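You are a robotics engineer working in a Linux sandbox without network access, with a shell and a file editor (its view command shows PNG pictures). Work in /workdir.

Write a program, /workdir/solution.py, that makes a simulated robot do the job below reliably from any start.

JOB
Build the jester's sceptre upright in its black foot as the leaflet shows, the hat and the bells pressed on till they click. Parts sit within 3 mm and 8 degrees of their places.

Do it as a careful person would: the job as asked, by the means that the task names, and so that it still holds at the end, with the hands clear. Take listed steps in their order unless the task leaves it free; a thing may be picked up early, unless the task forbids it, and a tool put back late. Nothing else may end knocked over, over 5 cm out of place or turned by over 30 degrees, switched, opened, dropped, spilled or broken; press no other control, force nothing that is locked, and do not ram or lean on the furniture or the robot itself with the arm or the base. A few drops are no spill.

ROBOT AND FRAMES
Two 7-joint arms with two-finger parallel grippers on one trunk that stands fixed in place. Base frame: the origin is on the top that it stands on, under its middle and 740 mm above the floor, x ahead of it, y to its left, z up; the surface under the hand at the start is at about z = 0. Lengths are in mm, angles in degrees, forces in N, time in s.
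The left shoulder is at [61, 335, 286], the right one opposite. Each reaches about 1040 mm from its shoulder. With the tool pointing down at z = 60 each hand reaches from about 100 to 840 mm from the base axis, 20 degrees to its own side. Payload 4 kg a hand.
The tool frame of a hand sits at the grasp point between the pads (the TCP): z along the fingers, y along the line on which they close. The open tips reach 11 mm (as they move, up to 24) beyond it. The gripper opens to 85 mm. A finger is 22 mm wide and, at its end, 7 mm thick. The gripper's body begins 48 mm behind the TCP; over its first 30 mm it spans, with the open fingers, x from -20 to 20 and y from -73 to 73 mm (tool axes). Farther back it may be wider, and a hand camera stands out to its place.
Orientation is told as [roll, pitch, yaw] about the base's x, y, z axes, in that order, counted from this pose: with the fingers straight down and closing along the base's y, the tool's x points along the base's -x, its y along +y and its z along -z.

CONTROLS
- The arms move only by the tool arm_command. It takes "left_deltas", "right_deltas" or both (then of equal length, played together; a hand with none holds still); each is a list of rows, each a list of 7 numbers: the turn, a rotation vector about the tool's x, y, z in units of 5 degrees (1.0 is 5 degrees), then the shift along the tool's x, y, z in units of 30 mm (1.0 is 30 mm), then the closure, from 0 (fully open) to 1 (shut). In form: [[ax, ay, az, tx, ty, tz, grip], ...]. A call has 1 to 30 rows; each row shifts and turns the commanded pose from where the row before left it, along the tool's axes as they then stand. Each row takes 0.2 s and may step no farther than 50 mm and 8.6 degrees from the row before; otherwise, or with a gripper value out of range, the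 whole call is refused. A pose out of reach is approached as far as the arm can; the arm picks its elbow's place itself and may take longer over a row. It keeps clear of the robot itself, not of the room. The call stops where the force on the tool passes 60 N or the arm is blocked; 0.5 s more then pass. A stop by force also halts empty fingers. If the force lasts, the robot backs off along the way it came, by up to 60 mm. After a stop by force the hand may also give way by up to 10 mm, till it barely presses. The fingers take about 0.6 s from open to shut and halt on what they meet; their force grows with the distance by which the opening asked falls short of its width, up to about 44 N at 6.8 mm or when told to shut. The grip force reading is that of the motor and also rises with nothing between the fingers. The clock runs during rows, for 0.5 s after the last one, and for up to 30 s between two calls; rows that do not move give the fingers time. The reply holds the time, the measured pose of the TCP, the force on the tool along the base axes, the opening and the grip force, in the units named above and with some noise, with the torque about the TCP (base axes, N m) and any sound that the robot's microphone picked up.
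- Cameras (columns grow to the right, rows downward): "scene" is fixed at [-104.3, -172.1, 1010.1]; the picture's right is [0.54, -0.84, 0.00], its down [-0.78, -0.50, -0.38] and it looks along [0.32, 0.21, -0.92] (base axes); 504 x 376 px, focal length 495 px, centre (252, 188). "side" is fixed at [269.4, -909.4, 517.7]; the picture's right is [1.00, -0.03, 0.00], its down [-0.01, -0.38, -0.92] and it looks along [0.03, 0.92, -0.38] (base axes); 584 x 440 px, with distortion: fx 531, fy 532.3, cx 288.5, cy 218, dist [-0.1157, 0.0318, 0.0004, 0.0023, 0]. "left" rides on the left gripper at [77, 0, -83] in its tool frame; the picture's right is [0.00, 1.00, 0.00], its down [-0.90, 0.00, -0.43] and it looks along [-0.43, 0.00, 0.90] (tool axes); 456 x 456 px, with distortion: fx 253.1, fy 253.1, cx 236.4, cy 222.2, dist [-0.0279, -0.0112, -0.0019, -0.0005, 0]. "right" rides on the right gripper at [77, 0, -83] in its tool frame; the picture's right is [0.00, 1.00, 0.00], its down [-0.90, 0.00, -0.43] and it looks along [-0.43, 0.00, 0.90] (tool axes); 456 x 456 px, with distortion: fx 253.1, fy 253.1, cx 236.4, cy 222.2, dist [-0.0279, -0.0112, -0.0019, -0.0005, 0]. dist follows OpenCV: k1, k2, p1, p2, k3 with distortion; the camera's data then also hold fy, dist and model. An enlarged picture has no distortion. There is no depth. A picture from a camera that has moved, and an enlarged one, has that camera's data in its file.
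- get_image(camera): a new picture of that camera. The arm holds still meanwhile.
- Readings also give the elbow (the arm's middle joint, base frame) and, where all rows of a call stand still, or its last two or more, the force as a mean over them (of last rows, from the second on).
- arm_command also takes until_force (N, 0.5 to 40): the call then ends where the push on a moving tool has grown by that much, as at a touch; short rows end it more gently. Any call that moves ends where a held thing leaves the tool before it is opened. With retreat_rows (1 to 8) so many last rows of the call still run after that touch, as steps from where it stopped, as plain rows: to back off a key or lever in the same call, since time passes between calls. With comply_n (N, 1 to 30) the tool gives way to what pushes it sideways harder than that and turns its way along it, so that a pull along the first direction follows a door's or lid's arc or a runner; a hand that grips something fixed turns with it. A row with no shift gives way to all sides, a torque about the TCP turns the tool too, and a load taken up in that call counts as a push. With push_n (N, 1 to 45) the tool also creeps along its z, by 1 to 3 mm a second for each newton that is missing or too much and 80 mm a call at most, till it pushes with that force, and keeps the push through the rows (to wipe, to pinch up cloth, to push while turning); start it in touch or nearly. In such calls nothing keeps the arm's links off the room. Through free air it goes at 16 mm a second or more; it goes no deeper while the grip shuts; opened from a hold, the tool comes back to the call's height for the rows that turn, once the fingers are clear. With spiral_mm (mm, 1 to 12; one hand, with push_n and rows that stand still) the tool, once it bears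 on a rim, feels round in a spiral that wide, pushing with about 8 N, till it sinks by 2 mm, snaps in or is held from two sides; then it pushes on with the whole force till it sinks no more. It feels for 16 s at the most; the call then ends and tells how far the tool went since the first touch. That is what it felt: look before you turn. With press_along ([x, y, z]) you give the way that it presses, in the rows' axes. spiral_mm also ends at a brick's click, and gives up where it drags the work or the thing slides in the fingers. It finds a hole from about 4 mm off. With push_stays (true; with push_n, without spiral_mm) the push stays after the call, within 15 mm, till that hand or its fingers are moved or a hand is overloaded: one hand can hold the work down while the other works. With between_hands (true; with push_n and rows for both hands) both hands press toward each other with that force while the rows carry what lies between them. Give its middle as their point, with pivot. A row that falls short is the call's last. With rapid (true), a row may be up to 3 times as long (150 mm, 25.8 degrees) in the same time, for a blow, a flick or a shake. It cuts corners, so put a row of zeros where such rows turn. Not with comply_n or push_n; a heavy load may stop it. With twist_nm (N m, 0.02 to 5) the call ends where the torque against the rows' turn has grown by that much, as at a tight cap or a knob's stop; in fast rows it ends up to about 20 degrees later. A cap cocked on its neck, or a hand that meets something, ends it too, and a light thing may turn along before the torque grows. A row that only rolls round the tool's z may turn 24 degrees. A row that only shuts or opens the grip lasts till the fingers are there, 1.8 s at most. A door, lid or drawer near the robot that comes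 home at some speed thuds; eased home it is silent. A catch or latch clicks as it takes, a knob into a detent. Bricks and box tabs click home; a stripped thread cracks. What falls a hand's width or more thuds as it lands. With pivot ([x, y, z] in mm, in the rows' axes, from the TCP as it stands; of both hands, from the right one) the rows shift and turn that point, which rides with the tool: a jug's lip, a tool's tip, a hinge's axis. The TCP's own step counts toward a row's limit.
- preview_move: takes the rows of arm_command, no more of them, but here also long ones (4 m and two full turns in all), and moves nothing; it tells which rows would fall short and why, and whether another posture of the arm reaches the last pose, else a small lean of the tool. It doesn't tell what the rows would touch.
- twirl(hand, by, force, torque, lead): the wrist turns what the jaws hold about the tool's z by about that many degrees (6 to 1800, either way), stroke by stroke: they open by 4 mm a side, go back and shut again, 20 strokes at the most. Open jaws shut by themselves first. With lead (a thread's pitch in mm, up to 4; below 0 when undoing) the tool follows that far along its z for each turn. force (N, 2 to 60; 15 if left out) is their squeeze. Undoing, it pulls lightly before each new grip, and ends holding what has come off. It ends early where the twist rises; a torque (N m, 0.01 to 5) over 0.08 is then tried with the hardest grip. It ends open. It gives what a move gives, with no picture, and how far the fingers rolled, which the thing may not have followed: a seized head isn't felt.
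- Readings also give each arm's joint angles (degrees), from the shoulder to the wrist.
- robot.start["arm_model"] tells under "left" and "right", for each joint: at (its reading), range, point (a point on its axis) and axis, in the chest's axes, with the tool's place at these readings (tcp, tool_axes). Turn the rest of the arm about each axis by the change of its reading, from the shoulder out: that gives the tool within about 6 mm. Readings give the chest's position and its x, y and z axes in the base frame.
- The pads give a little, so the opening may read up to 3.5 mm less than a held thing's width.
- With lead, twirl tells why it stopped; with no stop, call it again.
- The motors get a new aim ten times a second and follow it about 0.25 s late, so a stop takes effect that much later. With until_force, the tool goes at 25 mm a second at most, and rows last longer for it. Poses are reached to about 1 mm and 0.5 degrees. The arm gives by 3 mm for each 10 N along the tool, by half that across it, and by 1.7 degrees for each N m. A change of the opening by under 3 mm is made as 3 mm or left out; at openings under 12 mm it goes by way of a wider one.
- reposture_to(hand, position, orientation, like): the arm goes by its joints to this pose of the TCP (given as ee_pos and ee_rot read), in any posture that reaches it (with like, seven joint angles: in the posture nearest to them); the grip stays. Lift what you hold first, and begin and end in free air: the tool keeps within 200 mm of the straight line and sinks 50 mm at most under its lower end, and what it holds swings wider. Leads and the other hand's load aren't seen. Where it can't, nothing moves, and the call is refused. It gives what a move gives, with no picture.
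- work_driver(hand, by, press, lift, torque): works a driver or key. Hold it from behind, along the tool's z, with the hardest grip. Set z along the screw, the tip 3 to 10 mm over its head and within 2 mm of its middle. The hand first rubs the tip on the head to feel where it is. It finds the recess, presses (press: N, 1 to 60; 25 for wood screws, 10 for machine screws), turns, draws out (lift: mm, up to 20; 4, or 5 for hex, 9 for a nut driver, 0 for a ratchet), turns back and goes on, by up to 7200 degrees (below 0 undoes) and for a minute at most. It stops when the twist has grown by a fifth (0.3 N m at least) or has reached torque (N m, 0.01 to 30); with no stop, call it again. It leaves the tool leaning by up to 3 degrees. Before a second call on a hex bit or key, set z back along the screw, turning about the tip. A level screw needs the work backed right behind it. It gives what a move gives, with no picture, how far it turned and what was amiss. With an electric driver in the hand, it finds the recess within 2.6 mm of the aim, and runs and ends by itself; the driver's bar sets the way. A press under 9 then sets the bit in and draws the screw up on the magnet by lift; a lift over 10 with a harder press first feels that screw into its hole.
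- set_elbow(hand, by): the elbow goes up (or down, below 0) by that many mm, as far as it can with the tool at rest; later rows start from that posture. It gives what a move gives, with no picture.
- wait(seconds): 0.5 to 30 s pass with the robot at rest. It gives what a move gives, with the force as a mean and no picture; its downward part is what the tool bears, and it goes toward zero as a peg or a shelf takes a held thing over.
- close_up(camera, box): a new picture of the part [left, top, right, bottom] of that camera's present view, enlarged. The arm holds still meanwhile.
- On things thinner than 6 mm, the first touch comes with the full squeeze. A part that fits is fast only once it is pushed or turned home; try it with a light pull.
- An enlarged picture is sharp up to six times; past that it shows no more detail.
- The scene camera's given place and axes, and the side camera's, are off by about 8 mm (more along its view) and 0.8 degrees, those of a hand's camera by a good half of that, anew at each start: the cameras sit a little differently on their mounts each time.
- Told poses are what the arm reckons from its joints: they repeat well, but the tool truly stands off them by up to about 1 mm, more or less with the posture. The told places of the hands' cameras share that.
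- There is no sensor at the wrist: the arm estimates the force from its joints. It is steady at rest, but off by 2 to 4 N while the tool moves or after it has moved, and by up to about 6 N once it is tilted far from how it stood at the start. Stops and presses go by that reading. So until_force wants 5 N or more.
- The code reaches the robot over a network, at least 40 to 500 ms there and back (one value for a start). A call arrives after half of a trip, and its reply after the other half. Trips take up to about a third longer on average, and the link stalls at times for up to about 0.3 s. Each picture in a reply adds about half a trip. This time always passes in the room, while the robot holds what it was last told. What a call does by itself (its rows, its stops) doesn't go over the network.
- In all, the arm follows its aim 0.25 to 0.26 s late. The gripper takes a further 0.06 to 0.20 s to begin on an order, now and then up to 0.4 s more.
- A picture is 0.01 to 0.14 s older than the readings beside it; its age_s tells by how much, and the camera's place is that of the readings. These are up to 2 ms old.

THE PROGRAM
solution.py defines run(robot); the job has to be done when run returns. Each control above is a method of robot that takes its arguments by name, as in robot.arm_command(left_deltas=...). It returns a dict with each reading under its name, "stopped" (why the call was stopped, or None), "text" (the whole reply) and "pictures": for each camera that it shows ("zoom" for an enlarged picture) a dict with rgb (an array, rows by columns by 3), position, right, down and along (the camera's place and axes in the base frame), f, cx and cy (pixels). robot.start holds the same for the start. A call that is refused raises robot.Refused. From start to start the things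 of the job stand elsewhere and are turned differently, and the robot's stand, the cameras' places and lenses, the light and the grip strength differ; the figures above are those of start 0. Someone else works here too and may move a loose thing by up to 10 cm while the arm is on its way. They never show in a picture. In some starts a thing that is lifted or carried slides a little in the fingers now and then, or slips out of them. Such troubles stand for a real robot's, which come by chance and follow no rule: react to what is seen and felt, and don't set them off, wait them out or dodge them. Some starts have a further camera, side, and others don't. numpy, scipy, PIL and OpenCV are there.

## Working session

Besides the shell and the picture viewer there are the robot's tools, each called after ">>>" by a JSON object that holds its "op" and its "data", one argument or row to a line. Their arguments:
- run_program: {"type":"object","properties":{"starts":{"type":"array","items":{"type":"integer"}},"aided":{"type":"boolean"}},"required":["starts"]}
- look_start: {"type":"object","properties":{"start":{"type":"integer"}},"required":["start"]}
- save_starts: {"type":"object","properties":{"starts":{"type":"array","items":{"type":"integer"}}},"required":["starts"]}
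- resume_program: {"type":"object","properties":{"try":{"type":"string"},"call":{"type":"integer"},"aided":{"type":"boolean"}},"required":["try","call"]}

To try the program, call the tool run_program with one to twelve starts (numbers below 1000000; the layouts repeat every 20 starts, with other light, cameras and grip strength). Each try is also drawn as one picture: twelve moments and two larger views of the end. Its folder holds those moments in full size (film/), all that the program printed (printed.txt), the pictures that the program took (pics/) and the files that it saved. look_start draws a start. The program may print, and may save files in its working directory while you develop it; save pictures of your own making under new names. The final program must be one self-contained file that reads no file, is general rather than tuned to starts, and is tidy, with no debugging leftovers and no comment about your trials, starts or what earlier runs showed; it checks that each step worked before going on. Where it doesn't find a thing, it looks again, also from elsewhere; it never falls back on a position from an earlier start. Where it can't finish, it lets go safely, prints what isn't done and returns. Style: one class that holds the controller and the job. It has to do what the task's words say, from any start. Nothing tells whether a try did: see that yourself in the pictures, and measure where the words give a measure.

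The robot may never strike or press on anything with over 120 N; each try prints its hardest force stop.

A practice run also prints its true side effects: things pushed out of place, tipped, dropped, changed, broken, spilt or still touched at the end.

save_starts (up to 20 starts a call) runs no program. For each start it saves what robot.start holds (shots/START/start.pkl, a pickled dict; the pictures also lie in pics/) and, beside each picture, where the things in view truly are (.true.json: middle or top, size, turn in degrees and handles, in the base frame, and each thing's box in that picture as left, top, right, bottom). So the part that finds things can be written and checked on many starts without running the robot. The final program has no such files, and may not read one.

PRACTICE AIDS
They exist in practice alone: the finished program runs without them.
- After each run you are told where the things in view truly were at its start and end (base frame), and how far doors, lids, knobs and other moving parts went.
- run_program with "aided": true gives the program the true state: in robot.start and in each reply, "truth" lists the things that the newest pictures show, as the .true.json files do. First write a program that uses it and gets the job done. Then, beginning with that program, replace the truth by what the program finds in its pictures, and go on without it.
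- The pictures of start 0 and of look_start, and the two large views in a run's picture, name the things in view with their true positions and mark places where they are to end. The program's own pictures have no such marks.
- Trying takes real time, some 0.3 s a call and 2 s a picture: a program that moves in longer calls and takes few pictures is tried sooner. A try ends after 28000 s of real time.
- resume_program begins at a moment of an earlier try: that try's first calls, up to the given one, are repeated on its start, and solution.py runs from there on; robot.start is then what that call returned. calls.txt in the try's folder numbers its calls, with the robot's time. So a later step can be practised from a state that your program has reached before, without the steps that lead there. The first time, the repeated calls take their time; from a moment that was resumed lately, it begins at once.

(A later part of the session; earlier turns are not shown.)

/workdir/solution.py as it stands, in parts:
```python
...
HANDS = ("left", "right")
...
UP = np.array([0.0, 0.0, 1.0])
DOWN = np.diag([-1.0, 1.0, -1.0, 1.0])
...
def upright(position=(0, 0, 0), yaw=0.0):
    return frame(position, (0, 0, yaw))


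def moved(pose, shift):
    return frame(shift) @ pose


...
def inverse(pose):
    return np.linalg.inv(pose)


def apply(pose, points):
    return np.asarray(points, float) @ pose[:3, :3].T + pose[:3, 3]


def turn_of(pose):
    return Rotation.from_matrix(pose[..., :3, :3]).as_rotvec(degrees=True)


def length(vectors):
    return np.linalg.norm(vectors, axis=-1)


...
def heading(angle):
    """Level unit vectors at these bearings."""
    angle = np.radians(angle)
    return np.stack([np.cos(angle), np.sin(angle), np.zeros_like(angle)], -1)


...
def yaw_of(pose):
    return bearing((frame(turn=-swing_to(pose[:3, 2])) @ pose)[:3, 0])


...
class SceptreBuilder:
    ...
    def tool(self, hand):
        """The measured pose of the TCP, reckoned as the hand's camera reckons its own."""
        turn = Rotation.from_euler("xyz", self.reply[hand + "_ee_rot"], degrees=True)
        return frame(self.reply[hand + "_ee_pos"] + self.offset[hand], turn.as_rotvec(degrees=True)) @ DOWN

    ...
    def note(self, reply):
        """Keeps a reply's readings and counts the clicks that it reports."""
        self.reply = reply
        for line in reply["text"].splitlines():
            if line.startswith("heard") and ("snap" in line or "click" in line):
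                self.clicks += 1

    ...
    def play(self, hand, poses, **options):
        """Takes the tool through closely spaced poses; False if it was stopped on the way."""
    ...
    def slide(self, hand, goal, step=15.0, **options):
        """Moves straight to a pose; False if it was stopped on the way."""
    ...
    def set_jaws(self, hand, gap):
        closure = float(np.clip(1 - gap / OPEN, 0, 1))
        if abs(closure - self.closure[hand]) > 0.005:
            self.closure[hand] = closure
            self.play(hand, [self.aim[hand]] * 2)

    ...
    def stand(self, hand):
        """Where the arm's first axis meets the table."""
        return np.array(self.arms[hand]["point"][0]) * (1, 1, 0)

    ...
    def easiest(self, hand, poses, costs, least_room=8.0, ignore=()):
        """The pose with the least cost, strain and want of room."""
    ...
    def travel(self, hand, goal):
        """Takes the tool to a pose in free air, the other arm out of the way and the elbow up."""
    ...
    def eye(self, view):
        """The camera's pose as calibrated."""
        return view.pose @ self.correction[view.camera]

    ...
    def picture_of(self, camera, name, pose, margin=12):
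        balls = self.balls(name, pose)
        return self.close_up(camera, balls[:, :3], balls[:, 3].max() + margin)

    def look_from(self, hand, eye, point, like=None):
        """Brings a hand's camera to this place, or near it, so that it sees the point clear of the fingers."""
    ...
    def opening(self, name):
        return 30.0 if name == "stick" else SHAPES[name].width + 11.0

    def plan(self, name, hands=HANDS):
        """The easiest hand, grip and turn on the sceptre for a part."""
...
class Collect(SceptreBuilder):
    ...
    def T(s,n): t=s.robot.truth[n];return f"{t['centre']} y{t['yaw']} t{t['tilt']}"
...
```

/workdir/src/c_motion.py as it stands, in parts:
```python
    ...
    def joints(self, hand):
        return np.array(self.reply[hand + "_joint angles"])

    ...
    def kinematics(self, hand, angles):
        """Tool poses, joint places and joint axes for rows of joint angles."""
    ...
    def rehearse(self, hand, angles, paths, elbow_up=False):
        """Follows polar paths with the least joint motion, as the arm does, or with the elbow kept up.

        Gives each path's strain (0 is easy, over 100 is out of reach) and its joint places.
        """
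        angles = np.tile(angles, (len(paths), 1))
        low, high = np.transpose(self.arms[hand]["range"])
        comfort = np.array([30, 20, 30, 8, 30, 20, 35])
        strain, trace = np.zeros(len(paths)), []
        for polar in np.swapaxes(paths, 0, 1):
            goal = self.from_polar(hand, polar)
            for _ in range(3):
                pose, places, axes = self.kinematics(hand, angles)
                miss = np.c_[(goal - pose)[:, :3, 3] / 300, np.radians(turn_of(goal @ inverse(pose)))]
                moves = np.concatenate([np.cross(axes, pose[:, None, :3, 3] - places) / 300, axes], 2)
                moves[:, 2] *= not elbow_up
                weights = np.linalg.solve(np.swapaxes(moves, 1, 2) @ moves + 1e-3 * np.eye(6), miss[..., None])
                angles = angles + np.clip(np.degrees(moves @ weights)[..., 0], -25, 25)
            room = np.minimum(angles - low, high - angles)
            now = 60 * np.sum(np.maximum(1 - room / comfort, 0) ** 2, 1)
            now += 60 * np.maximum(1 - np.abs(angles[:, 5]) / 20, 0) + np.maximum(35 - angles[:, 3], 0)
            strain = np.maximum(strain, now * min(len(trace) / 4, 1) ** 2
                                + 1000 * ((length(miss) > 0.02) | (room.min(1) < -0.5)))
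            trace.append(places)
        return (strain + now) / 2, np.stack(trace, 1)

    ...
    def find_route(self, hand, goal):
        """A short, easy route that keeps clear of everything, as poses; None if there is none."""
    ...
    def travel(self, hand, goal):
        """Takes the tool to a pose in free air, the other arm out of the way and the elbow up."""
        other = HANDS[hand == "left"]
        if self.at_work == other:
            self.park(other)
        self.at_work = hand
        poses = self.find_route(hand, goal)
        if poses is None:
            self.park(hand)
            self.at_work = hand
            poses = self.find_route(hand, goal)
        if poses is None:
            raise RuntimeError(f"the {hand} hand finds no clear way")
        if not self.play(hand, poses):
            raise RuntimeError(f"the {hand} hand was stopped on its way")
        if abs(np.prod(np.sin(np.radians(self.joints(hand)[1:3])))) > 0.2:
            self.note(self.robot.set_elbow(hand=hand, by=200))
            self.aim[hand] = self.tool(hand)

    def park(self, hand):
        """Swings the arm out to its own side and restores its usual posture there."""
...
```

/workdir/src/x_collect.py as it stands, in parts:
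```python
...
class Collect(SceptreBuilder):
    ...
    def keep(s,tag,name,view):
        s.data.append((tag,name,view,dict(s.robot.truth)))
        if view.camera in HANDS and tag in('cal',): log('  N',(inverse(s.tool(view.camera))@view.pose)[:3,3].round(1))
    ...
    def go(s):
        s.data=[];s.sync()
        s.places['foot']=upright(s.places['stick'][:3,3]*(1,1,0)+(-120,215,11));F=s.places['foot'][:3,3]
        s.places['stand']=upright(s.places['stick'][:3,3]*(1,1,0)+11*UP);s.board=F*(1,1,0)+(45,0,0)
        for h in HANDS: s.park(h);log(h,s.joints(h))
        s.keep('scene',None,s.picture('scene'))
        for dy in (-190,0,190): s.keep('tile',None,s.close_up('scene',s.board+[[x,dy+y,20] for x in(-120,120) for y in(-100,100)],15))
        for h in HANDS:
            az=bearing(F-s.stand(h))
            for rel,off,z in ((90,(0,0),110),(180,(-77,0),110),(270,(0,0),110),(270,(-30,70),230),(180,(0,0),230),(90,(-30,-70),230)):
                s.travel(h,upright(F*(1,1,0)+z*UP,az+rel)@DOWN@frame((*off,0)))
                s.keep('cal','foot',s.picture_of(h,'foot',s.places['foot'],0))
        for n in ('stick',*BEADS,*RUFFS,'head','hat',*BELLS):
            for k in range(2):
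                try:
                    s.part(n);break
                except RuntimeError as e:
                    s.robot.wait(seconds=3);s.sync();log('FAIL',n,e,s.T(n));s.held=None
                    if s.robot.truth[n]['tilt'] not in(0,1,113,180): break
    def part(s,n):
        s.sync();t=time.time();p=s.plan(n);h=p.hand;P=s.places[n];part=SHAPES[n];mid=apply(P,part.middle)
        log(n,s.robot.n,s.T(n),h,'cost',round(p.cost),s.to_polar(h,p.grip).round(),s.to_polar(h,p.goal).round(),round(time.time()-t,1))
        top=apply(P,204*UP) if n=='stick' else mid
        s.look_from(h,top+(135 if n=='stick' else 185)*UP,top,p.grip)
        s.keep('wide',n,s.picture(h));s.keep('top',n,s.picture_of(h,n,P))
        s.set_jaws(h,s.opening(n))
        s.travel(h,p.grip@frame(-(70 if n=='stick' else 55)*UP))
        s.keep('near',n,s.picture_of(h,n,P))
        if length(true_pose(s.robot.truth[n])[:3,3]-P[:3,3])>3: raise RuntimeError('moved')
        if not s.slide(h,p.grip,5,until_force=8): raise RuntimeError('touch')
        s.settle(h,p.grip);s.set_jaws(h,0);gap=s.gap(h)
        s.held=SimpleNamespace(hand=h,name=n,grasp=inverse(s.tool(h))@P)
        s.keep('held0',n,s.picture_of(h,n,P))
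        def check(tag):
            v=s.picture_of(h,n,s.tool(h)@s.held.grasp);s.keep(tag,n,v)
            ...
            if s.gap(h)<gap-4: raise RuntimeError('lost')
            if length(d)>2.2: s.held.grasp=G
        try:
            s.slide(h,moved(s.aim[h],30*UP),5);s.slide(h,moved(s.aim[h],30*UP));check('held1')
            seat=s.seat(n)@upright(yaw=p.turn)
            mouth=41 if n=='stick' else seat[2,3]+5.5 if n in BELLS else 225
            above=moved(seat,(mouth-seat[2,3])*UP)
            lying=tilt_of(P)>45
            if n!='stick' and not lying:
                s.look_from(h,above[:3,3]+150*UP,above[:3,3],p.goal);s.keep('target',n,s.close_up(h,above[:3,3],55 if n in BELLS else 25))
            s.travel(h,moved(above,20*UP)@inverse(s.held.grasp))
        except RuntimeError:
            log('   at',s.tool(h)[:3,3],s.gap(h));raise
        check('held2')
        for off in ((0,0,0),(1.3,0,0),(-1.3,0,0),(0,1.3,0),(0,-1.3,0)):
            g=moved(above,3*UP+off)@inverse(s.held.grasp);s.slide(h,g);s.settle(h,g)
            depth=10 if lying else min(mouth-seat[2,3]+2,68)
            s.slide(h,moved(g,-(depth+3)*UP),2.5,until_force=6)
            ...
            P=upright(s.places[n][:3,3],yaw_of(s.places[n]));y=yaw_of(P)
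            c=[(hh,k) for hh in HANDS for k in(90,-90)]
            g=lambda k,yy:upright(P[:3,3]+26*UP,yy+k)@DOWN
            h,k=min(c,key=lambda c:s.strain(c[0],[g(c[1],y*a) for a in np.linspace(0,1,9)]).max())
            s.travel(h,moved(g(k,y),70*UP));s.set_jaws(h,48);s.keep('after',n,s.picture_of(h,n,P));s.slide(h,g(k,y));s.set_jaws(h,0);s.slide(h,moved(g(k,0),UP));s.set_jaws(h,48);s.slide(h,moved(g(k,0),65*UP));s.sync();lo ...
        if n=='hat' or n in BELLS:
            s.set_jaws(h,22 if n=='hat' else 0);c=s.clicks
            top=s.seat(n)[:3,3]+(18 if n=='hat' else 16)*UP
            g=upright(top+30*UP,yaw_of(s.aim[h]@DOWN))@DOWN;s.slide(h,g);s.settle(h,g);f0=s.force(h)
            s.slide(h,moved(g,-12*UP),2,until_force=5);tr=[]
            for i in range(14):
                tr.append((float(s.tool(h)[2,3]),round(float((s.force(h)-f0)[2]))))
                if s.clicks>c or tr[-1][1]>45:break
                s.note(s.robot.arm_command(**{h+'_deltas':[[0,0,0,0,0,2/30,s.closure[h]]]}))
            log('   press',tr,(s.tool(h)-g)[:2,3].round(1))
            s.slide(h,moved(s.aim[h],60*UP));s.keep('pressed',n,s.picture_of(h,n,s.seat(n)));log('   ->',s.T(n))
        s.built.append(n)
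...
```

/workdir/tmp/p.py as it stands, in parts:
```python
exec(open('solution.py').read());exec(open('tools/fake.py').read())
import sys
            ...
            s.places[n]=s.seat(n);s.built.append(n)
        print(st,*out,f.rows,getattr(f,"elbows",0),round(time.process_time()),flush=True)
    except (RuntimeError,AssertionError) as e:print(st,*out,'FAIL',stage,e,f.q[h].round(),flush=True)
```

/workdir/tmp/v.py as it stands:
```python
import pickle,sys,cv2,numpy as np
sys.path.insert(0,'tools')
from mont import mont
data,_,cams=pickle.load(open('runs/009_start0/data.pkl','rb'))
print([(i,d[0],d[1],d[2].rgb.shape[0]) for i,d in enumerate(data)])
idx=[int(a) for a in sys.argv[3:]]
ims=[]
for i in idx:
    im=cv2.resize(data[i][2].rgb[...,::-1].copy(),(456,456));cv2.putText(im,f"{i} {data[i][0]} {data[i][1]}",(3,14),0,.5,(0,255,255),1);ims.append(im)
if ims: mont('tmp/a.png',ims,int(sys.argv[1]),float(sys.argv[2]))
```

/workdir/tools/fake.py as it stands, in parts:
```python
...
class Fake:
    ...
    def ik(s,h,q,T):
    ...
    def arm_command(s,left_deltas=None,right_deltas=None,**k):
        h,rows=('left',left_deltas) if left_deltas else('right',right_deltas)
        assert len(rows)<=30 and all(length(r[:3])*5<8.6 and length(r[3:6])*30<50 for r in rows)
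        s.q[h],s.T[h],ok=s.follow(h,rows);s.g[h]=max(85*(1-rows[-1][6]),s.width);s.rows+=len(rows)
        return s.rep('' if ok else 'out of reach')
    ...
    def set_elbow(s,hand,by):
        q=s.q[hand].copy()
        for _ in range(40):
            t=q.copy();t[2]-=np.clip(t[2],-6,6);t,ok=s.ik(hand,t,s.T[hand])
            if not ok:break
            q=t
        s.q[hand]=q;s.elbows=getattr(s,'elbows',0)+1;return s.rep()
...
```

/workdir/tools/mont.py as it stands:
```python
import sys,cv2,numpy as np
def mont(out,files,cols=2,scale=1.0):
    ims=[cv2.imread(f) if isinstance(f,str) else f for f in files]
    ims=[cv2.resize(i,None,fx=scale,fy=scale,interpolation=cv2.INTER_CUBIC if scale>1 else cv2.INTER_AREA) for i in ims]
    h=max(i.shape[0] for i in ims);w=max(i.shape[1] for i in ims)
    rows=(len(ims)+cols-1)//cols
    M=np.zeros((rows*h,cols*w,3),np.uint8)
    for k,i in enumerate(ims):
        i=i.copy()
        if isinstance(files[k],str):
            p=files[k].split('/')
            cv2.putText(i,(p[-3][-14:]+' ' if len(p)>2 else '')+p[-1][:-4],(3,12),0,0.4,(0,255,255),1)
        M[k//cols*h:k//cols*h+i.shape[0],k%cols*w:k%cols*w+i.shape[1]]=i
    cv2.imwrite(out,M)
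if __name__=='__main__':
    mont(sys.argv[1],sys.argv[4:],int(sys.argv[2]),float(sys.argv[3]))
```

```bash
cd /workdir; export OMP_NUM_THREADS=1 OPENBLAS_NUM_THREADS=1; python3 - <<'E'
s=open('src/c_motion.py').read()
s=s.replace('''            strain = np.maximum(strain, now *''','''            now += 0.7 * np.maximum(np.abs(angles[:, 2]) - 60, 0)
            strain = np.maximum(strain, now *''')
s=s.replace('''        self.at_work = hand
        poses = self.find_route(hand, goal)
        if poses is None:
            self.park(hand)
            self.at_work = hand
            poses = self.find_route(hand, goal)
''','''        poses = self.find_route(hand, goal) if abs(self.joints(hand)[2]) < 75 else None
        if poses is None:
            self.park(hand)
            poses = self.find_route(hand, goal)
        self.at_work = hand
''')
open('src/c_motion.py','w').write(s)
s=open('tools/fake.py').read()
s=s.replace("""            t=q.copy();t[2]-=np.clip(t[2],-6,6);t,ok=s.ik(hand,t,s.T[hand])
            if not ok:break
            q=t""","""            c=[s.ik(hand,q+np.eye(7)[2]*d,s.T[hand]) for d in(0,-8,8)]
            z=[s.k.kinematics(hand,t[None])[1][0,3,2]-1e3*(not ok) for t,ok in c]
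            if np.argmax(z)==0:break
            q=c[np.argmax(z)][0]""")
s=s.replace("s.rows+=len(rows)","s.rows+=len(rows);s.q3=max(getattr(s,'q3',0),abs(s.q[h][2])*(s.rows>80))")
open('tools/fake.py','w').write(s)
E
cat src/{a_head,b_shapes,c_motion,d_vision,f_job,x_collect}.py > solution.py
sed -i 's/round(time.process_time()),flush/round(f.q3),flush/' tmp/p.py
(python3 -W ignore tmp/p.py 0 1 2 3 4 5 6 7 8 9 > tmp/o1 2>&1 & python3 -W ignore tmp/p.py 10 11 12 13 14 15 16 17 18 19 > tmp/o2 2>&1; wait); cat tmp/o1 tmp/o2 | tr -s ' '
```

```text
0 r6 r0 r1 r0 r0 r5 r19 r50 [ 8. 64. 2. 130. -64. 96. 14.][ 87. 50. 120.] r28 r21 r53 965 6 51
1 r6 r0 r0 r0 r0 r6 r1 r0 r12 r0 r15 800 4 85
2 r6 r6 r0 r4 r3 r12 r2 r67 r20 r20 r4 790 4 46
3 r6 r1 r0 r6 r8 r17 r2 r25 [ 16. 58. 1. 98. -63. 102. 159.][ 64. 64. -45.] r0 r0 r5 848 7 46
4 r6 r0 r1 r0 r0 r5 r0 r52 [ 10. 83. 5. 137. -67. 107. 43.][109. 29. 105.] r20 r66 r45 931 4 56
5 r6 r13 r0 r0 r0 r1 r4 r0 r40 r1 r20 854 4 69
6 r6 r0 r2 r0 r5 r14 r4 r0 r24 r11 r21 799 3 51
7 r6 r0 r0 r0 r0 r5 r0 r37 [ 4. 64. -2. 130. -64. 92. 12.][ 87. 50. 120.] r39 r21 r62 895 4 56
8 r6 r0 r0 r4 r5 r14 r0 r0 r10 r21 r21 754 2 44
9 r6 r0 r19 r25 r0 r6 r15 r9 [-15. 54. -6. 128. -64. 85. -0.][ 87. 23. 105.] r20 r12 r21 862 3 46
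10 r6 r0 r0 r0 r0 r0 r95 r38 [-19. 81. 2. 135. -48. 91. 30.][109. 29. 105.] r40 r44 r72 1003 9 134
11 r6 r0 r0 r0 r0 r3 r4 r6 r20 r42 r53 824 4 65
12 r6 r0 r0 r0 r0 r5 r0 r20 [ 21. 48. 3. 108. -50. 97. 163.][ 40. 69. -30.] r60 r66 r63 899 3 56
13 r6 r0 r0 r0 r0 r6 r4 r36 [-13. 80. -3. 133. -69. 100. 33.][113. -0. 90.] r20 r30 r34 841 4 51
14 r6 r0 r0 r0 r0 r0 r3 r42 [-19. 81. 1. 135. -48. 91. 30.][109. 29. 105.] r20 r41 r64 893 8 56
15 r6 r3 r0 r0 r0 r1 r0 r10 [ -9. 54. 13. 127. -58. 99. 5.][ 87. 23. 105.] r40 r17 r21 802 4 41
16 r6 r0 r0 r0 r0 r6 r0 r36 [ -8. 80. 2. 133. -69. 106. 35.][113. 0. 90.] r20 r7 r41 849 3 61
17 r6 r0 r1 r1 r3 r12 r3 r9 [ 0. 55. -5. 115. -63. 91. -12.][ 78. 45. 120.] r6 r11 r20 860 4 48
18 r6 r19 r0 r0 r0 r0 r38 r21 [ 85. 41. 10. 109. 36. 90. -156.][-61. -35. 120.] r0 r21 r42 841 4 58
19 r6 r0 r0 r0 r0 r1 r21 r9 [-12. 53. 9. 127. -58. 96. 4.][ 87. 23. 105.] r20 r72 r14 883 3 47
```

```bash
cd /workdir; export OMP_NUM_THREADS=1 OPENBLAS_NUM_THREADS=1; python3 - <<'E'
s=open('src/x_collect.py').read()
s=s.replace("""                s.note(s.robot.arm_command(**{h+'_deltas':[[0,0,0,0,0,2/30,s.closure[h]]]}))""","""                drift=(apply(s.tool(h),24*UP)-apply(g,24*UP))*(1,1,0);tr[-1]+=(round(float(length(drift)),1),)
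                s.play(h,[moved(s.aim[h],-2*UP-drift)])""")
s=s.replace("""            g=upright(top+30*UP,yaw_of(s.aim[h]@DOWN))@DOWN;s.slide(h,g)""","""            c=[upright(top+30*UP,y)@DOWN for y in (90,-90)]
            g=moved(s.easiest(h,[moved(g,50*UP) for g in c],[length(turn_of(g@inverse(s.aim[h])))/10 for g in c],3),-50*UP) if n=='hat' else upright(top+30*UP,yaw_of(s.aim[h]@DOWN))@DOWN
            s.travel(h,moved(g,50*UP));s.slide(h,g)""")
s=s.replace("""        s.set_jaws(h,s.opening(n))
        s.travel(h,p.grip""","""        if n=='head' or n=='hat':
            s.look_from(h,top+150*UP+90*heading(yaw_of(P)+180),top,p.grip);s.keep('slant',n,s.picture_of(h,n,P))
        s.set_jaws(h,s.opening(n))
        s.travel(h,p.grip""")
s=s.replace("""            if n!='stick' and not lying:""","""            if n!='stick':""").replace("above[:3,3],p.goal);","above[:3,3],None if lying else p.goal);")
s=s.replace("""        for h in HANDS:
            az=""","""        for h in sorted(HANDS,key=lambda h:length(F-s.stand(h)))[:1]+['right']*int(F[1]>0):
            az=""").replace("p=s.plan(n);","p=s.plan(n,['right']);")
s=s.replace("""        for h in sorted(HANDS,key=lambda h:length(F-s.stand(h)))[:1]+['right']*int(F[1]>0):""","""        for h in ['right']:""")
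open('src/x_collect.py','w').write(s)
E
cat src/{a_head,b_shapes,c_motion,d_vision,f_job,x_collect}.py > solution.py; python3 -c "import ast;ast.parse(open('solution.py').read())"
```

```text
(no output)
```

>>> {"op": "run_program", "data": {
  "starts": [1,2,3,4],
  "aided": true
}}

```text
start 1: the program crashed; ended at 400 s after 274 calls; force stops 0; side effects: js hat is still touched; picture: runs/010_start1/film.png
truly, at the start (base frame, mm): striped stick middle [418.0, -285.0, 117.0], turned -90.0 degrees; green bead middle [260.0, 15.0, 19.0], turned -145.0 degrees; yellow bead middle [298.0, 128.0, 19.0], turned 81.0 degrees; red bead middle [341.0, 67.0, 19.0], turned -90.0 degrees; large lilac ruff middle [408.0, 40.0, 23.0], turned -90.0 degrees; small pink ruff middle [398.0, 130.0, 23.0], turned -90.0 degrees; jester head middle [421.0, -58.0, 30.0], turned -143.0 degrees; jester hat middle [388.0, -185.0, 36.0], turned -90.0 degrees; gold bell middle [331.0, -207.0, 19.0], turned -13.0 degrees; gold bell middle [430.0, -152.0, 19.0], turned 110.0 degrees; gold bell middle [342.0, -253.0, 19.0], turned -60.0 degrees; sceptre leaflet middle [623.0, -76.0, 133.0], turned -92.0 degrees; teal painting t-shirt middle [570.0, -564.0, 36.0], its own corners (two of the hem, then the upper outer ends) [[649.0, -559.0, 5.0], [577.0, -568.0, 5.0], [521.0, -466.0, 5.0], [625.0, -641.0, 5.0]], the middle of its top edge [486.0, -541.0, 9.0], 20% lying open; shirt basket middle [573.0, -555.0, 45.0], turned 90.0 degrees; folded teal t-shirt middle [313.0, -605.0, 31.0], turned -89.0 degrees; folded teal t-shirt middle [323.0, -601.0, 10.0], turned -91.0 degrees
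truly, at the end (base frame, mm): striped stick middle [298.0, -70.0, 123.0], turned -90.0 degrees; green bead middle [297.0, -70.0, 119.0], turned -141.0 degrees; yellow bead middle [298.0, -71.0, 134.0], turned 83.0 degrees; red bead middle [298.0, -70.0, 150.0], turned -78.0 degrees; large lilac ruff middle [298.0, -70.0, 162.0], turned -90.0 degrees; small pink ruff middle [298.0, -70.0, 169.0], turned -90.0 degrees; jester head middle [297.0, -70.0, 191.0], turned -90.0 degrees; jester hat middle [298.0, -70.0, 237.0], turned -90.0 degrees; gold bell middle [331.0, -207.0, 19.0], turned -13.0 degrees; gold bell middle [430.0, -152.0, 19.0], turned 110.0 degrees; gold bell middle [342.0, -253.0, 19.0], turned -60.0 degrees; iron foot middle [298.0, -70.0, 26.0], turned -90.0 degrees; sceptre work board middle [343.0, -70.0, 18.0], turned -90.0 degrees; sceptre leaflet middle [623.0, -76.0, 133.0], turned -92.0 degrees
Traceback (most recent call last):
  File "solution.py", line 955, in run
    try: s.go()
         ~~~~^^
  File "solution.py", line 883, in go
    s.part(n);break
    ~~~~~~^^^
  File "solution.py", line 947, in part
    if s.clicks>c or tr[-1][1]>45:break
       ^^^^^^^^^^
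TypeError: '>' not supported between instances of 'int' and 'list'

start 2: the program crashed; ended at 411 s after 252 calls; force stops 0; side effects: js hat is still touched; picture: runs/010_start2/film.png
truly, at the start (base frame, mm): striped stick middle [418.0, -235.0, 117.0], turned -90.0 degrees; green bead middle [332.0, 165.0, 19.0], turned 49.0 degrees; yellow bead middle [284.0, 84.0, 19.0], turned -127.0 degrees; red bead middle [277.0, 177.0, 19.0], turned -67.0 degrees; large lilac ruff middle [408.0, 90.0, 23.0], turned -90.0 degrees; small pink ruff middle [398.0, 180.0, 23.0], turned -90.0 degrees; jester head middle [422.0, -31.0, 30.0], turned 175.0 degrees; jester hat middle [388.0, -135.0, 36.0], turned -90.0 degrees; gold bell middle [346.0, -118.0, 19.0], turned -133.0 degrees; gold bell middle [271.0, -203.0, 19.0], turned 160.0 degrees; gold bell middle [360.0, -216.0, 19.0], turned 24.0 degrees; teal painting t-shirt middle [570.0, -514.0, 36.0], its own corners (two of the hem, then the upper outer ends) [[649.0, -509.0, 5.0], [577.0, -518.0, 5.0], [521.0, -416.0, 5.0], [625.0, -591.0, 5.0]], the middle of its top edge [486.0, -491.0, 9.0], 20% lying open; shirt basket middle [573.0, -505.0, 45.0], turned 90.0 degrees; sceptre leaflet middle [610.0, -49.0, 133.0], turned -86.0 degrees; sceptre work board middle [343.0, -20.0, 18.0], turned -90.0 degrees; iron foot middle [298.0, -20.0, 26.0], turned -90.0 degrees
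truly, at the end (base frame, mm): striped stick middle [298.0, -20.0, 123.0], turned -90.0 degrees; green bead middle [298.0, -21.0, 119.0], turned 24.0 degrees; yellow bead middle [298.0, -20.0, 134.0], turned -131.0 degrees; red bead middle [298.0, -20.0, 150.0], turned -64.0 degrees; large lilac ruff middle [298.0, -20.0, 162.0], turned -90.0 degrees; small pink ruff middle [298.0, -20.0, 169.0], turned -90.0 degrees; jester head middle [297.0, -20.0, 191.0], turned -90.0 degrees; jester hat middle [298.0, -20.0, 237.0], turned -90.0 degrees; gold bell middle [346.0, -118.0, 19.0], turned -133.0 degrees; gold bell middle [271.0, -203.0, 19.0], turned 160.0 degrees; gold bell middle [360.0, -216.0, 19.0], turned 24.0 degrees; iron foot middle [298.0, -20.0, 26.0], turned -90.0 degrees; sceptre work board middle [343.0, -20.0, 18.0], turned -90.0 degrees; sceptre leaflet middle [610.0, -49.0, 133.0], turned -86.0 degrees
Traceback (most recent call last):
  File "solution.py", line 955, in run
    try: s.go()
         ~~~~^^
  File "solution.py", line 883, in go
    s.part(n);break
    ~~~~~~^^^
  File "solution.py", line 947, in part
    if s.clicks>c or tr[-1][1]>45:break
       ^^^^^^^^^^
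TypeError: '>' not supported between instances of 'int' and 'list'

start 3: the program crashed; ended at 407 s after 280 calls; force stops 0; side effects: js hat is still touched; picture: runs/010_start3/film.png
truly, at the start (base frame, mm): striped stick middle [418.0, -185.0, 117.0], turned -90.0 degrees; green bead middle [340.0, 113.0, 19.0], turned 179.0 degrees; yellow bead middle [262.0, 138.0, 19.0], turned -103.0 degrees; red bead middle [341.0, 167.0, 19.0], turned -90.0 degrees; large lilac ruff middle [408.0, 140.0, 23.0], turned -90.0 degrees; small pink ruff middle [398.0, 230.0, 23.0], turned -90.0 degrees; jester head middle [402.0, -9.0, 30.0], turned -30.0 degrees; jester hat middle [258.0, -170.0, 23.0], turned 172.0 degrees; gold bell middle [377.0, -74.0, 19.0], turned 124.0 degrees; gold bell middle [417.0, -140.0, 19.0], turned -165.0 degrees; gold bell middle [340.0, -180.0, 19.0], turned 97.0 degrees; sceptre leaflet middle [606.0, -14.0, 133.0], turned -86.0 degrees; sceptre work board middle [343.0, 30.0, 18.0], turned -90.0 degrees; iron foot middle [298.0, 30.0, 26.0], turned -90.0 degrees; teal painting t-shirt middle [570.0, -464.0, 36.0], its own corners (two of the hem, then the upper outer ends) [[649.0, -459.0, 5.0], [577.0, -468.0, 5.0], [521.0, -366.0, 5.0], [625.0, -541.0, 5.0]], the middle of its top edge [486.0, -441.0, 9.0], 20% lying open; shirt basket middle [573.0, -455.0, 45.0], turned 90.0 degrees
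truly, at the end (base frame, mm): striped stick middle [298.0, 30.0, 123.0], turned -89.0 degrees; green bead middle [298.0, 30.0, 119.0], turned 170.0 degrees; yellow bead middle [298.0, 30.0, 134.0], turned -89.0 degrees; red bead middle [298.0, 31.0, 150.0], turned -80.0 degrees; large lilac ruff middle [298.0, 31.0, 162.0], turned -89.0 degrees; small pink ruff middle [298.0, 30.0, 169.0], turned -88.0 degrees; jester head middle [298.0, 30.0, 191.0], turned -88.0 degrees; jester hat middle [298.0, 30.0, 237.0], turned -90.0 degrees; gold bell middle [377.0, -74.0, 19.0], turned 124.0 degrees; gold bell middle [417.0, -140.0, 19.0], turned -165.0 degrees; gold bell middle [340.0, -180.0, 19.0], turned 97.0 degrees; iron foot middle [298.0, 30.0, 26.0], turned -90.0 degrees; sceptre work board middle [343.0, 30.0, 18.0], turned -90.0 degrees; red tape gun middle [187.0, -736.0, 29.0], turned 10.0 degrees; sceptre leaflet middle [606.0, -14.0, 133.0], turned -86.0 degrees; folded teal t-shirt middle [313.0, -505.0, 31.0], turned -89.0 degrees
Traceback (most recent call last):
  File "solution.py", line 955, in run
    try: s.go()
         ~~~~^^
  File "solution.py", line 883, in go
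    s.part(n);break
    ~~~~~~^^^
  File "solution.py", line 947, in part
    if s.clicks>c or tr[-1][1]>45:break
       ^^^^^^^^^^
TypeError: '>' not supported between instances of 'int' and 'list'

start 4: the program crashed; ended at 468 s after 339 calls; force stops 0; side effects: none; picture: runs/010_start4/film.png
truly, at the start (base frame, mm): striped stick middle [318.0, -235.0, 117.0], turned -90.0 degrees; green bead middle [177.0, 105.0, 19.0], turned -168.0 degrees; yellow bead middle [163.0, 184.0, 19.0], turned 144.0 degrees; red bead middle [241.0, 117.0, 19.0], turned -90.0 degrees; large lilac ruff middle [308.0, 90.0, 23.0], turned -90.0 degrees; small pink ruff middle [298.0, 180.0, 23.0], turned -90.0 degrees; jester head middle [308.0, -20.0, 30.0], turned -90.0 degrees; jester hat middle [313.0, -158.0, 23.0], turned -41.0 degrees; gold bell middle [227.0, -136.0, 19.0], turned -54.0 degrees; gold bell middle [198.0, -175.0, 19.0], turned -90.0 degrees; gold bell middle [177.0, -140.0, 19.0], turned 24.0 degrees; sceptre leaflet middle [520.0, -63.0, 133.0], turned -89.0 degrees; teal painting t-shirt middle [470.0, -514.0, 36.0], its own corners (two of the hem, then the upper outer ends) [[549.0, -510.0, 5.0], [477.0, -518.0, 5.0], [421.0, -416.0, 5.0], [525.0, -591.0, 5.0]], the middle of its top edge [386.0, -491.0, 9.0], 20% lying open; shirt basket middle [473.0, -505.0, 45.0], turned 90.0 degrees; sceptre work board middle [243.0, -20.0, 18.0], turned -90.0 degrees; iron foot middle [198.0, -20.0, 26.0], turned -90.0 degrees
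truly, at the end (base frame, mm): striped stick middle [296.0, 78.0, 27.0], turned 53.0 degrees; green bead middle [410.0, -3.0, 8.0], turned -123.0 degrees; yellow bead middle [340.0, 65.0, 19.0], turned -38.0 degrees; red bead middle [386.0, -293.0, 8.0], turned -14.0 degrees; large lilac ruff middle [271.0, -46.0, 38.0], turned 169.0 degrees; small pink ruff middle [378.0, 20.0, 10.0], turned 154.0 degrees; jester head middle [410.0, -271.0, 22.0], turned 68.0 degrees; jester hat middle [316.0, -151.0, 23.0], turned -31.0 degrees; gold bell middle [263.0, -184.0, 20.0], turned 100.0 degrees; gold bell middle [198.0, -175.0, 19.0], turned -90.0 degrees; gold bell middle [177.0, -140.0, 19.0], turned 24.0 degrees; sceptre work board middle [243.0, -20.0, 18.0], turned -90.0 degrees; iron foot middle [198.0, -20.0, 26.0], turned -90.0 degrees; sceptre leaflet middle [520.0, -63.0, 133.0], turned -89.0 degrees; shirt basket middle [473.0, -505.0, 45.0], turned 90.0 degrees; teal painting t-shirt middle [470.0, -514.0, 36.0], its own corners (two of the hem, then the upper outer ends) [[549.0, -510.0, 5.0], [477.0, -518.0, 5.0], [421.0, -416.0, 5.0], [525.0, -591.0, 5.0]], the middle of its top edge [386.0, -491.0, 9.0], 20% lying open
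Traceback (most recent call last):
  File "solution.py", line 955, in run
    try: s.go()
         ~~~~^^
  File "solution.py", line 883, in go
    s.part(n);break
    ~~~~~~^^^
  File "solution.py", line 947, in part
    if s.clicks>c or tr[-1][1]>45:break
       ^^^^^^^^^^
TypeError: '>' not supported between instances of 'int' and 'list'
```

```bash
cd /workdir; for i in 1 2 3; do echo == $i; grep -E "FAIL|slid|!|real" runs/010_start$i/log.txt | grep -v "has grown\|push on" | cut -c1-170; done; echo; tail -42 runs/010_start4/log.txt | cut -c1-220 | tr -s ' '
```

```text
== 1
   ! 10 set_elbow right hand out of reach, approached as far as the arm can: row 1
   ! 15 set_elbow right hand out of reach, approached as far as the arm can: row 1
   ! 56 set_elbow right hand out of reach, approached as far as the arm can: row 1
   ! 105 set_elbow right hand out of reach, approached as far as the arm can: row 1
   ! 109 set_elbow right hand out of reach, approached as far as the arm can: row 1
   ! 137 set_elbow right hand out of reach, approached as far as the arm can: row 1
   ! 142 set_elbow right hand out of reach, approached as far as the arm can: row 1
   ! 195 set_elbow right hand out of reach, approached as far as the arm can: row 1
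   ! 200 set_elbow right hand out of reach, approached as far as the arm can: row 1
   ! 227 set_elbow right hand out of reach, approached as far as the arm can: row 1
   ! 232 set_elbow right hand out of reach, approached as far as the arm can: row 1
   ! 237 set_elbow right hand out of reach, approached as far as the arm can: row 1
   ! 262 arm_command heard: snap
real 429 cpu 7
== 2
   ! 10 set_elbow right hand out of reach, approached as far as the arm can: row 1
   ! 13 set_elbow right hand out of reach, approached as far as the arm can: row 1
   ! 16 set_elbow right hand out of reach, approached as far as the arm can: row 1
   ! 23 set_elbow right hand out of reach, approached as far as the arm can: row 1
   ! 50 set_elbow right hand out of reach, approached as far as the arm can: row 1
   ! 115 set_elbow right hand out of reach, approached as far as the arm can: row 1
real 454 cpu 7
== 3
   ! 12 set_elbow right hand out of reach, approached as far as the arm can: row 1
   ! 15 set_elbow right hand out of reach, approached as far as the arm can: row 1
FAIL yellow bead moved [339.0, 105.0, 19.0] y-91.0 t0
   ! 92 set_elbow right hand out of reach, approached as far as the arm can: row 1
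   ! 197 set_elbow right hand out of reach, approached as far as the arm can: row 1
   ! 201 set_elbow right hand out of reach, approached as far as the arm can: row 1
   ! 216 set_elbow right hand out of reach, approached as far as the arm can: row 1
   slid held1 [ 2.9 -0.6 -1.2] [257.0, -167.0, 83.0] y170.0 t113 36.0 [ 255.98899732 -179.05585102  106.03301792]
   ! 280 arm_command heard: snap
real 452 cpu 8

 sunk 0.3 of 22.0 gap 8.0 40.2 [ 66. 11. 0. 114. -0. 55. -66.]
 sunk 0.5 of 22.0 gap 8.0 39.9 [ 66. 11. 0. 114. -0. 55. -66.]
 sunk 0.3 of 22.0 gap 8.0 39.6 [ 66. 11. 0. 114. -0. 55. -66.]
 sunk 0.2 of 22.0 gap 8.0 39.9 [ 66. 11. -0. 113. -0. 55. -66.]
 sunk 0.5 of 22.0 gap 8.0 40.1 [ 65. 11. -0. 113. -1. 56. -65.]
 -> [296.0, -11.0, 53.0] y-76.0 t88
green bead 80 [177.0, 105.0, 19.0] y-168.0 t0 right cost 0 [450. 75. 37. 0. 0. 132.] [406. 52. 129. 0. 0. 135.] 0.3
 sunk 66.1 of 68 gap 25.6 39.7 [ 58. 21. 9. 105. -4. 55. -93.]
 ! 106 arm_command heard: thud
 -> [410.0, -3.0, 8.0] y-123.0 t0
yellow bead 109 [163.0, 184.0, 19.0] y144.0 t0 right cost 1 [524. 79. 37. 0. 0. -36.] [394. 54. 130. 0. 0. -30.] 0.2
 ! 111 set_elbow right hand out of reach, approached as far as the arm can: row 1
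 sunk 66.8 of 68 gap 25.6 39.6 [ 42. 21. -15. 107. 6. 53. 90.]
 ! 140 arm_command heard: thud
 -> [338.0, 60.0, 19.0] y-31.0 t180
red bead 143 [241.0, 117.0, 19.0] y-90.0 t0 right cost 0 [482. 68. 37. 0. 0. 135.] [382. 55. 130. 0. 0. 135.] 0.3
 ! 145 set_elbow right hand out of reach, approached as far as the arm can: row 1
 sunk 66.5 of 68 gap 26.0 39.4 [ 69. 18. 18. 110. -7. 53. -93.]
 ! 174 arm_command heard: thud
 -> [394.0, -275.0, 8.0] y-14.0 t0
lilac ruff 177 [308.0, 91.0, 23.0] y-90.0 t0 right cost 0 [489. 59. 36. 0. 0. 135.] [372. 57. 121. 0. 0. 135.] 0.1
 sunk 67.0 of 68 gap 58.0 39.6 [ 72. 18. 20. 112. -8. 50. -94.]
 ! 200 arm_command heard: thud
 -> [271.0, -47.0, 38.0] y163.0 t94
pink ruff 203 [298.0, 180.0, 23.0] y-90.0 t0 right cost 5 [563. 65. 38. 0. 0. 135.] [468. 54. 100. 0. 0. 135.] 0.1
 ! 205 set_elbow right hand out of reach, approached as far as the arm can: row 1
 sunk 66.5 of 68 gap 46.0 39.5 [ 66. 29. 17. 94. -10. 59. -91.]
 -> [378.0, 20.0, 10.0] y154.0 t162
head 231 [308.0, -20.0, 30.0] y-89.0 t0 right cost 0 [ 397. 51. 43. 0. 0. -119.] [ 467. 54. 113. 0. 0. -120.] 0.1
 sunk 66.5 of 68 gap 43.3 39.4 [49. 28. -6. 92. 3. 60. 3.]
 ! 264 arm_command heard: thud
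 -> [410.0, -271.0, 22.0] y68.0 t143
FAIL hat no hand can take the hat where it is [313.0, -158.0, 23.0] y-41.0 t113
FAIL hat no hand can take the hat where it is [313.0, -158.0, 23.0] y-41.0 t113
bell 1 273 [227.0, -136.0, 19.0] y-54.0 t0 right cost 21 [ 257. 49. 39. -7. 3. -114.] [289. 33. 93. -8. -0. -90.] 0.3
 sunk 0.1 of 7.5 gap 16.8 39.3 [ 42. 30. 2. 131. 12. 25. 40.]
 sunk -0.3 of 7.5 gap 16.8 39.7 [ 42. 30. 2. 131. 12. 25. 40.]
 sunk 0.7 of 7.5 gap 16.8 39.8 [ 42. 30. 2. 131. 12. 25. 39.]
 sunk 0.1 of 7.5 gap 16.8 39.7 [ 42. 30. 2. 130. 12. 26. 39.]
 sunk 2.6 of 7.5 gap 16.8 40.3 [ 41. 30. 2. 131. 12. 24. 39.]
 -> [305.0, -206.0, 19.0] y3.0 t120
real 476 cpu 7
```

View /workdir/runs/010_start4/film.png

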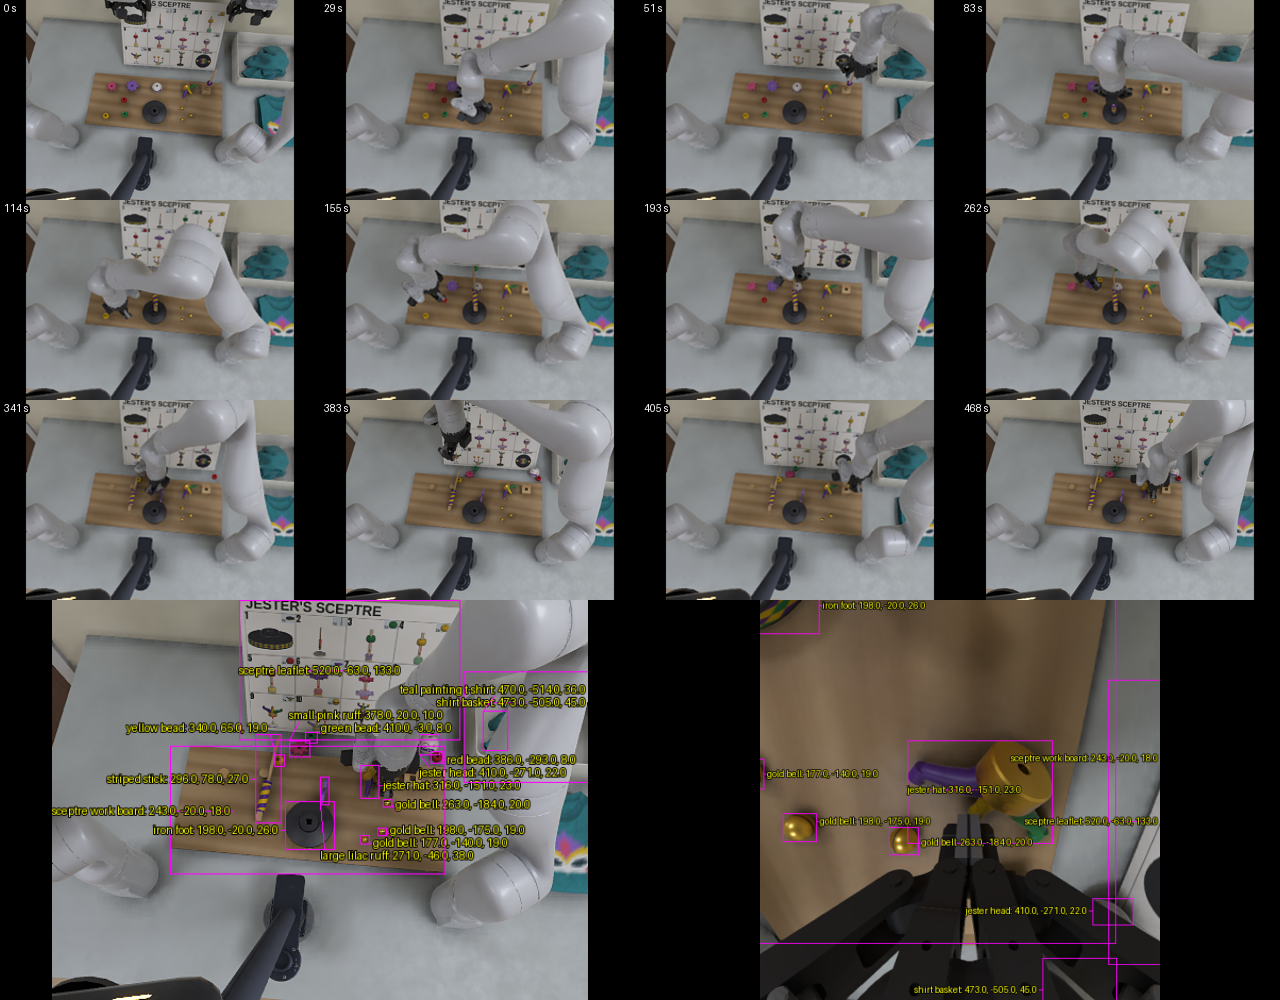

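```bash
cd /workdir; head -16 runs/010_start4/log.txt | cut -c1-220 | tr -s ' '; grep -h -A3 "^stick" runs/010_start[123]/log.txt | grep -v '!' | tr -s ' '; grep -h -A8 "^hat" runs/010_start[13]/log.txt | tr -s ' '; sed -i "s#^data,_,cams=.*#import os\ndata,_,cams=pickle.load(open('runs/'+os.environ.get('R','009_start0')+'/data.pkl','rb'))#; s#^print(\[(i.*#if len(sys.argv)<4: print([(i,d[0],d[1]) for i,d in enumerate(data)])#" tmp/v.py; R=010_start4 python3 tmp/v.py 3 1 11 12 13 14 15 16; python3 - <<'E'
import pickle
data,_,cams=pickle.load(open('runs/010_start4/data.pkl','rb'))
for d in data[11:17]: print(d[0],d[3]['stick']['centre'],d[3]['stick']['yaw'],d[3]['stick']['tilt'],d[2].tool[:3,3].round(1))
E
```

```text
left [-38.6 8. 19.8 89.2 -2.9 83.5 113.5]
right [-5.54e+01 7.90e+00 -4.00e-01 8.91e+01 1.00e-01 8.30e+01 1.10e+02]
 N [ 77.2 -0. -83.2]
 ! 12 set_elbow right hand out of reach, approached as far as the arm can: row 1
 N [ 77.1 0.1 -83.3]
 ! 15 set_elbow right hand out of reach, approached as far as the arm can: row 1
 N [ 76.8 -0. -83.5]
 N [ 77. 0.1 -83.4]
 N [ 77. 0. -83.4]
 N [ 77. -0.2 -83.4]
stick 23 [318.0, -235.0, 117.0] y-90.0 t0 right cost 0 [275. 20. 187. 0. 0. 180.] [339. 66. 243. 0. 0. 180.] 0.0
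 sunk 0.3 of 22.0 gap 8.0 40.2 [ 66. 11. 0. 114. -0. 55. -66.]
 sunk 0.5 of 22.0 gap 8.0 39.9 [ 66. 11. 0. 114. -0. 55. -66.]
 sunk 0.3 of 22.0 gap 8.0 39.6 [ 66. 11. 0. 114. -0. 55. -66.]
 sunk 0.2 of 22.0 gap 8.0 39.9 [ 66. 11. -0. 113. -0. 55. -66.]
 sunk 0.5 of 22.0 gap 8.0 40.1 [ 65. 11. -0. 113. -1. 56. -65.]
stick 23 [418.0, -285.0, 117.0] y-90.0 t0 right cost 0 [361. 7. 187. 0. 0. 90.] [352. 48. 243. 0. 0. 90.] 0.0
 sunk 20.6 of 22.0 gap 8.1 34.8 [ 60. 14. 16. 114. -5. 52. -132.]
 -> [298.0, -70.0, 123.0] y-90.0 t0
green bead 53 [260.0, 15.0, 19.0] y-145.0 t0 right cost 0 [399. 60. 37. 0. 0. -40.] [352. 48. 187. 0. 0. -45.] 0.3
--
stick 25 [418.0, -235.0, 117.0] y-90.0 t0 right cost 0 [370. 15. 187. 0. 0. 180.] [391. 52. 243. 0. 0. 180.] 0.0
 sunk 20.3 of 22.0 gap 7.9 31.8 [ 56. 19. 4. 107. -2. 54. -50.]
 -> [298.0, -20.0, 123.0] y-90.0 t0
green bead 48 [332.0, 165.0, 19.0] y49.0 t0 right cost 6 [565. 61. 37. 0. 0. -11.] [391. 52. 187. 0. 0. -15.] 0.3
--
stick 23 [418.0, -185.0, 117.0] y-90.0 t0 right cost 0 [386. 22. 187. 0. 0. 180.] [432. 57. 243. 0. 0. 180.] 0.0
 sunk 20.5 of 22.0 gap 8.1 21.6 [ 67. 24. 14. 100. -6. 57. -50.]
 -> [298.0, 30.0, 123.0] y-90.0 t0
green bead 54 [340.0, 113.0, 19.0] y179.0 t0 right cost 1 [ 524. 58. 37. 0. 0. -106.] [ 432. 57. 187. 0. 0. -105.] 0.2
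hat 225 [388.0, -185.0, 36.0] y-90.0 t0 right cost 0 [359. 24. 38. 0. 0. 90.] [352. 48. 287. 0. 0. 90.] 0.1
 ! 227 set_elbow right hand out of reach, approached as far as the arm can: row 1
 ! 232 set_elbow right hand out of reach, approached as far as the arm can: row 1
 ! 237 set_elbow right hand out of reach, approached as far as the arm can: row 1
 sunk 12.2 of 16.5 gap 36.0 34.5 [ 69. 11. 26. 109. -6. 62. -131.]
 ! 262 arm_command heard: snap
 -> [298.0, -70.0, 237.0] y-90.0 t0
real 429 cpu 7
--
hat 230 [257.0, -170.0, 23.0] y172.0 t113 right cost 25 [247. 38. 46. -23. 3. -98.] [428. 54. 268. 64. 64. -45.] 0.1
 slid held1 [ 2.9 -0.6 -1.2] [257.0, -167.0, 83.0] y170.0 t113 36.0 [ 255.98899732 -179.05585102 106.03301792]
 sunk 10.4 of 10 gap 36.0 21.4 [ 10. 58. -8. 98. -60. 96. 158.]
 -> [298.0, 30.0, 237.0] y-133.0 t0
 -> [298.0, 31.0, 237.0] y-90.0 t0
 ! 280 arm_command heard: snap
real 452 cpu 8
top [318.0, -235.0, 117.0] -90.0 0 [ 240.9 -235.7  269.4]
near [318.0, -235.0, 117.0] -90.0 0 [ 318.  -236.2  255.4]
held0 [318.0, -234.0, 117.0] -90.0 0 [ 318.8 -234.8  186.2]
held1 [318.0, -234.0, 178.0] -90.0 0 [ 319.  -235.   246.8]
held2 [198.0, -18.0, 164.0] -90.0 0 [199.4 -19.6 232.6]
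after [296.0, -11.0, 53.0] -76.0 88 [198.3 -21.3 285.7]
```

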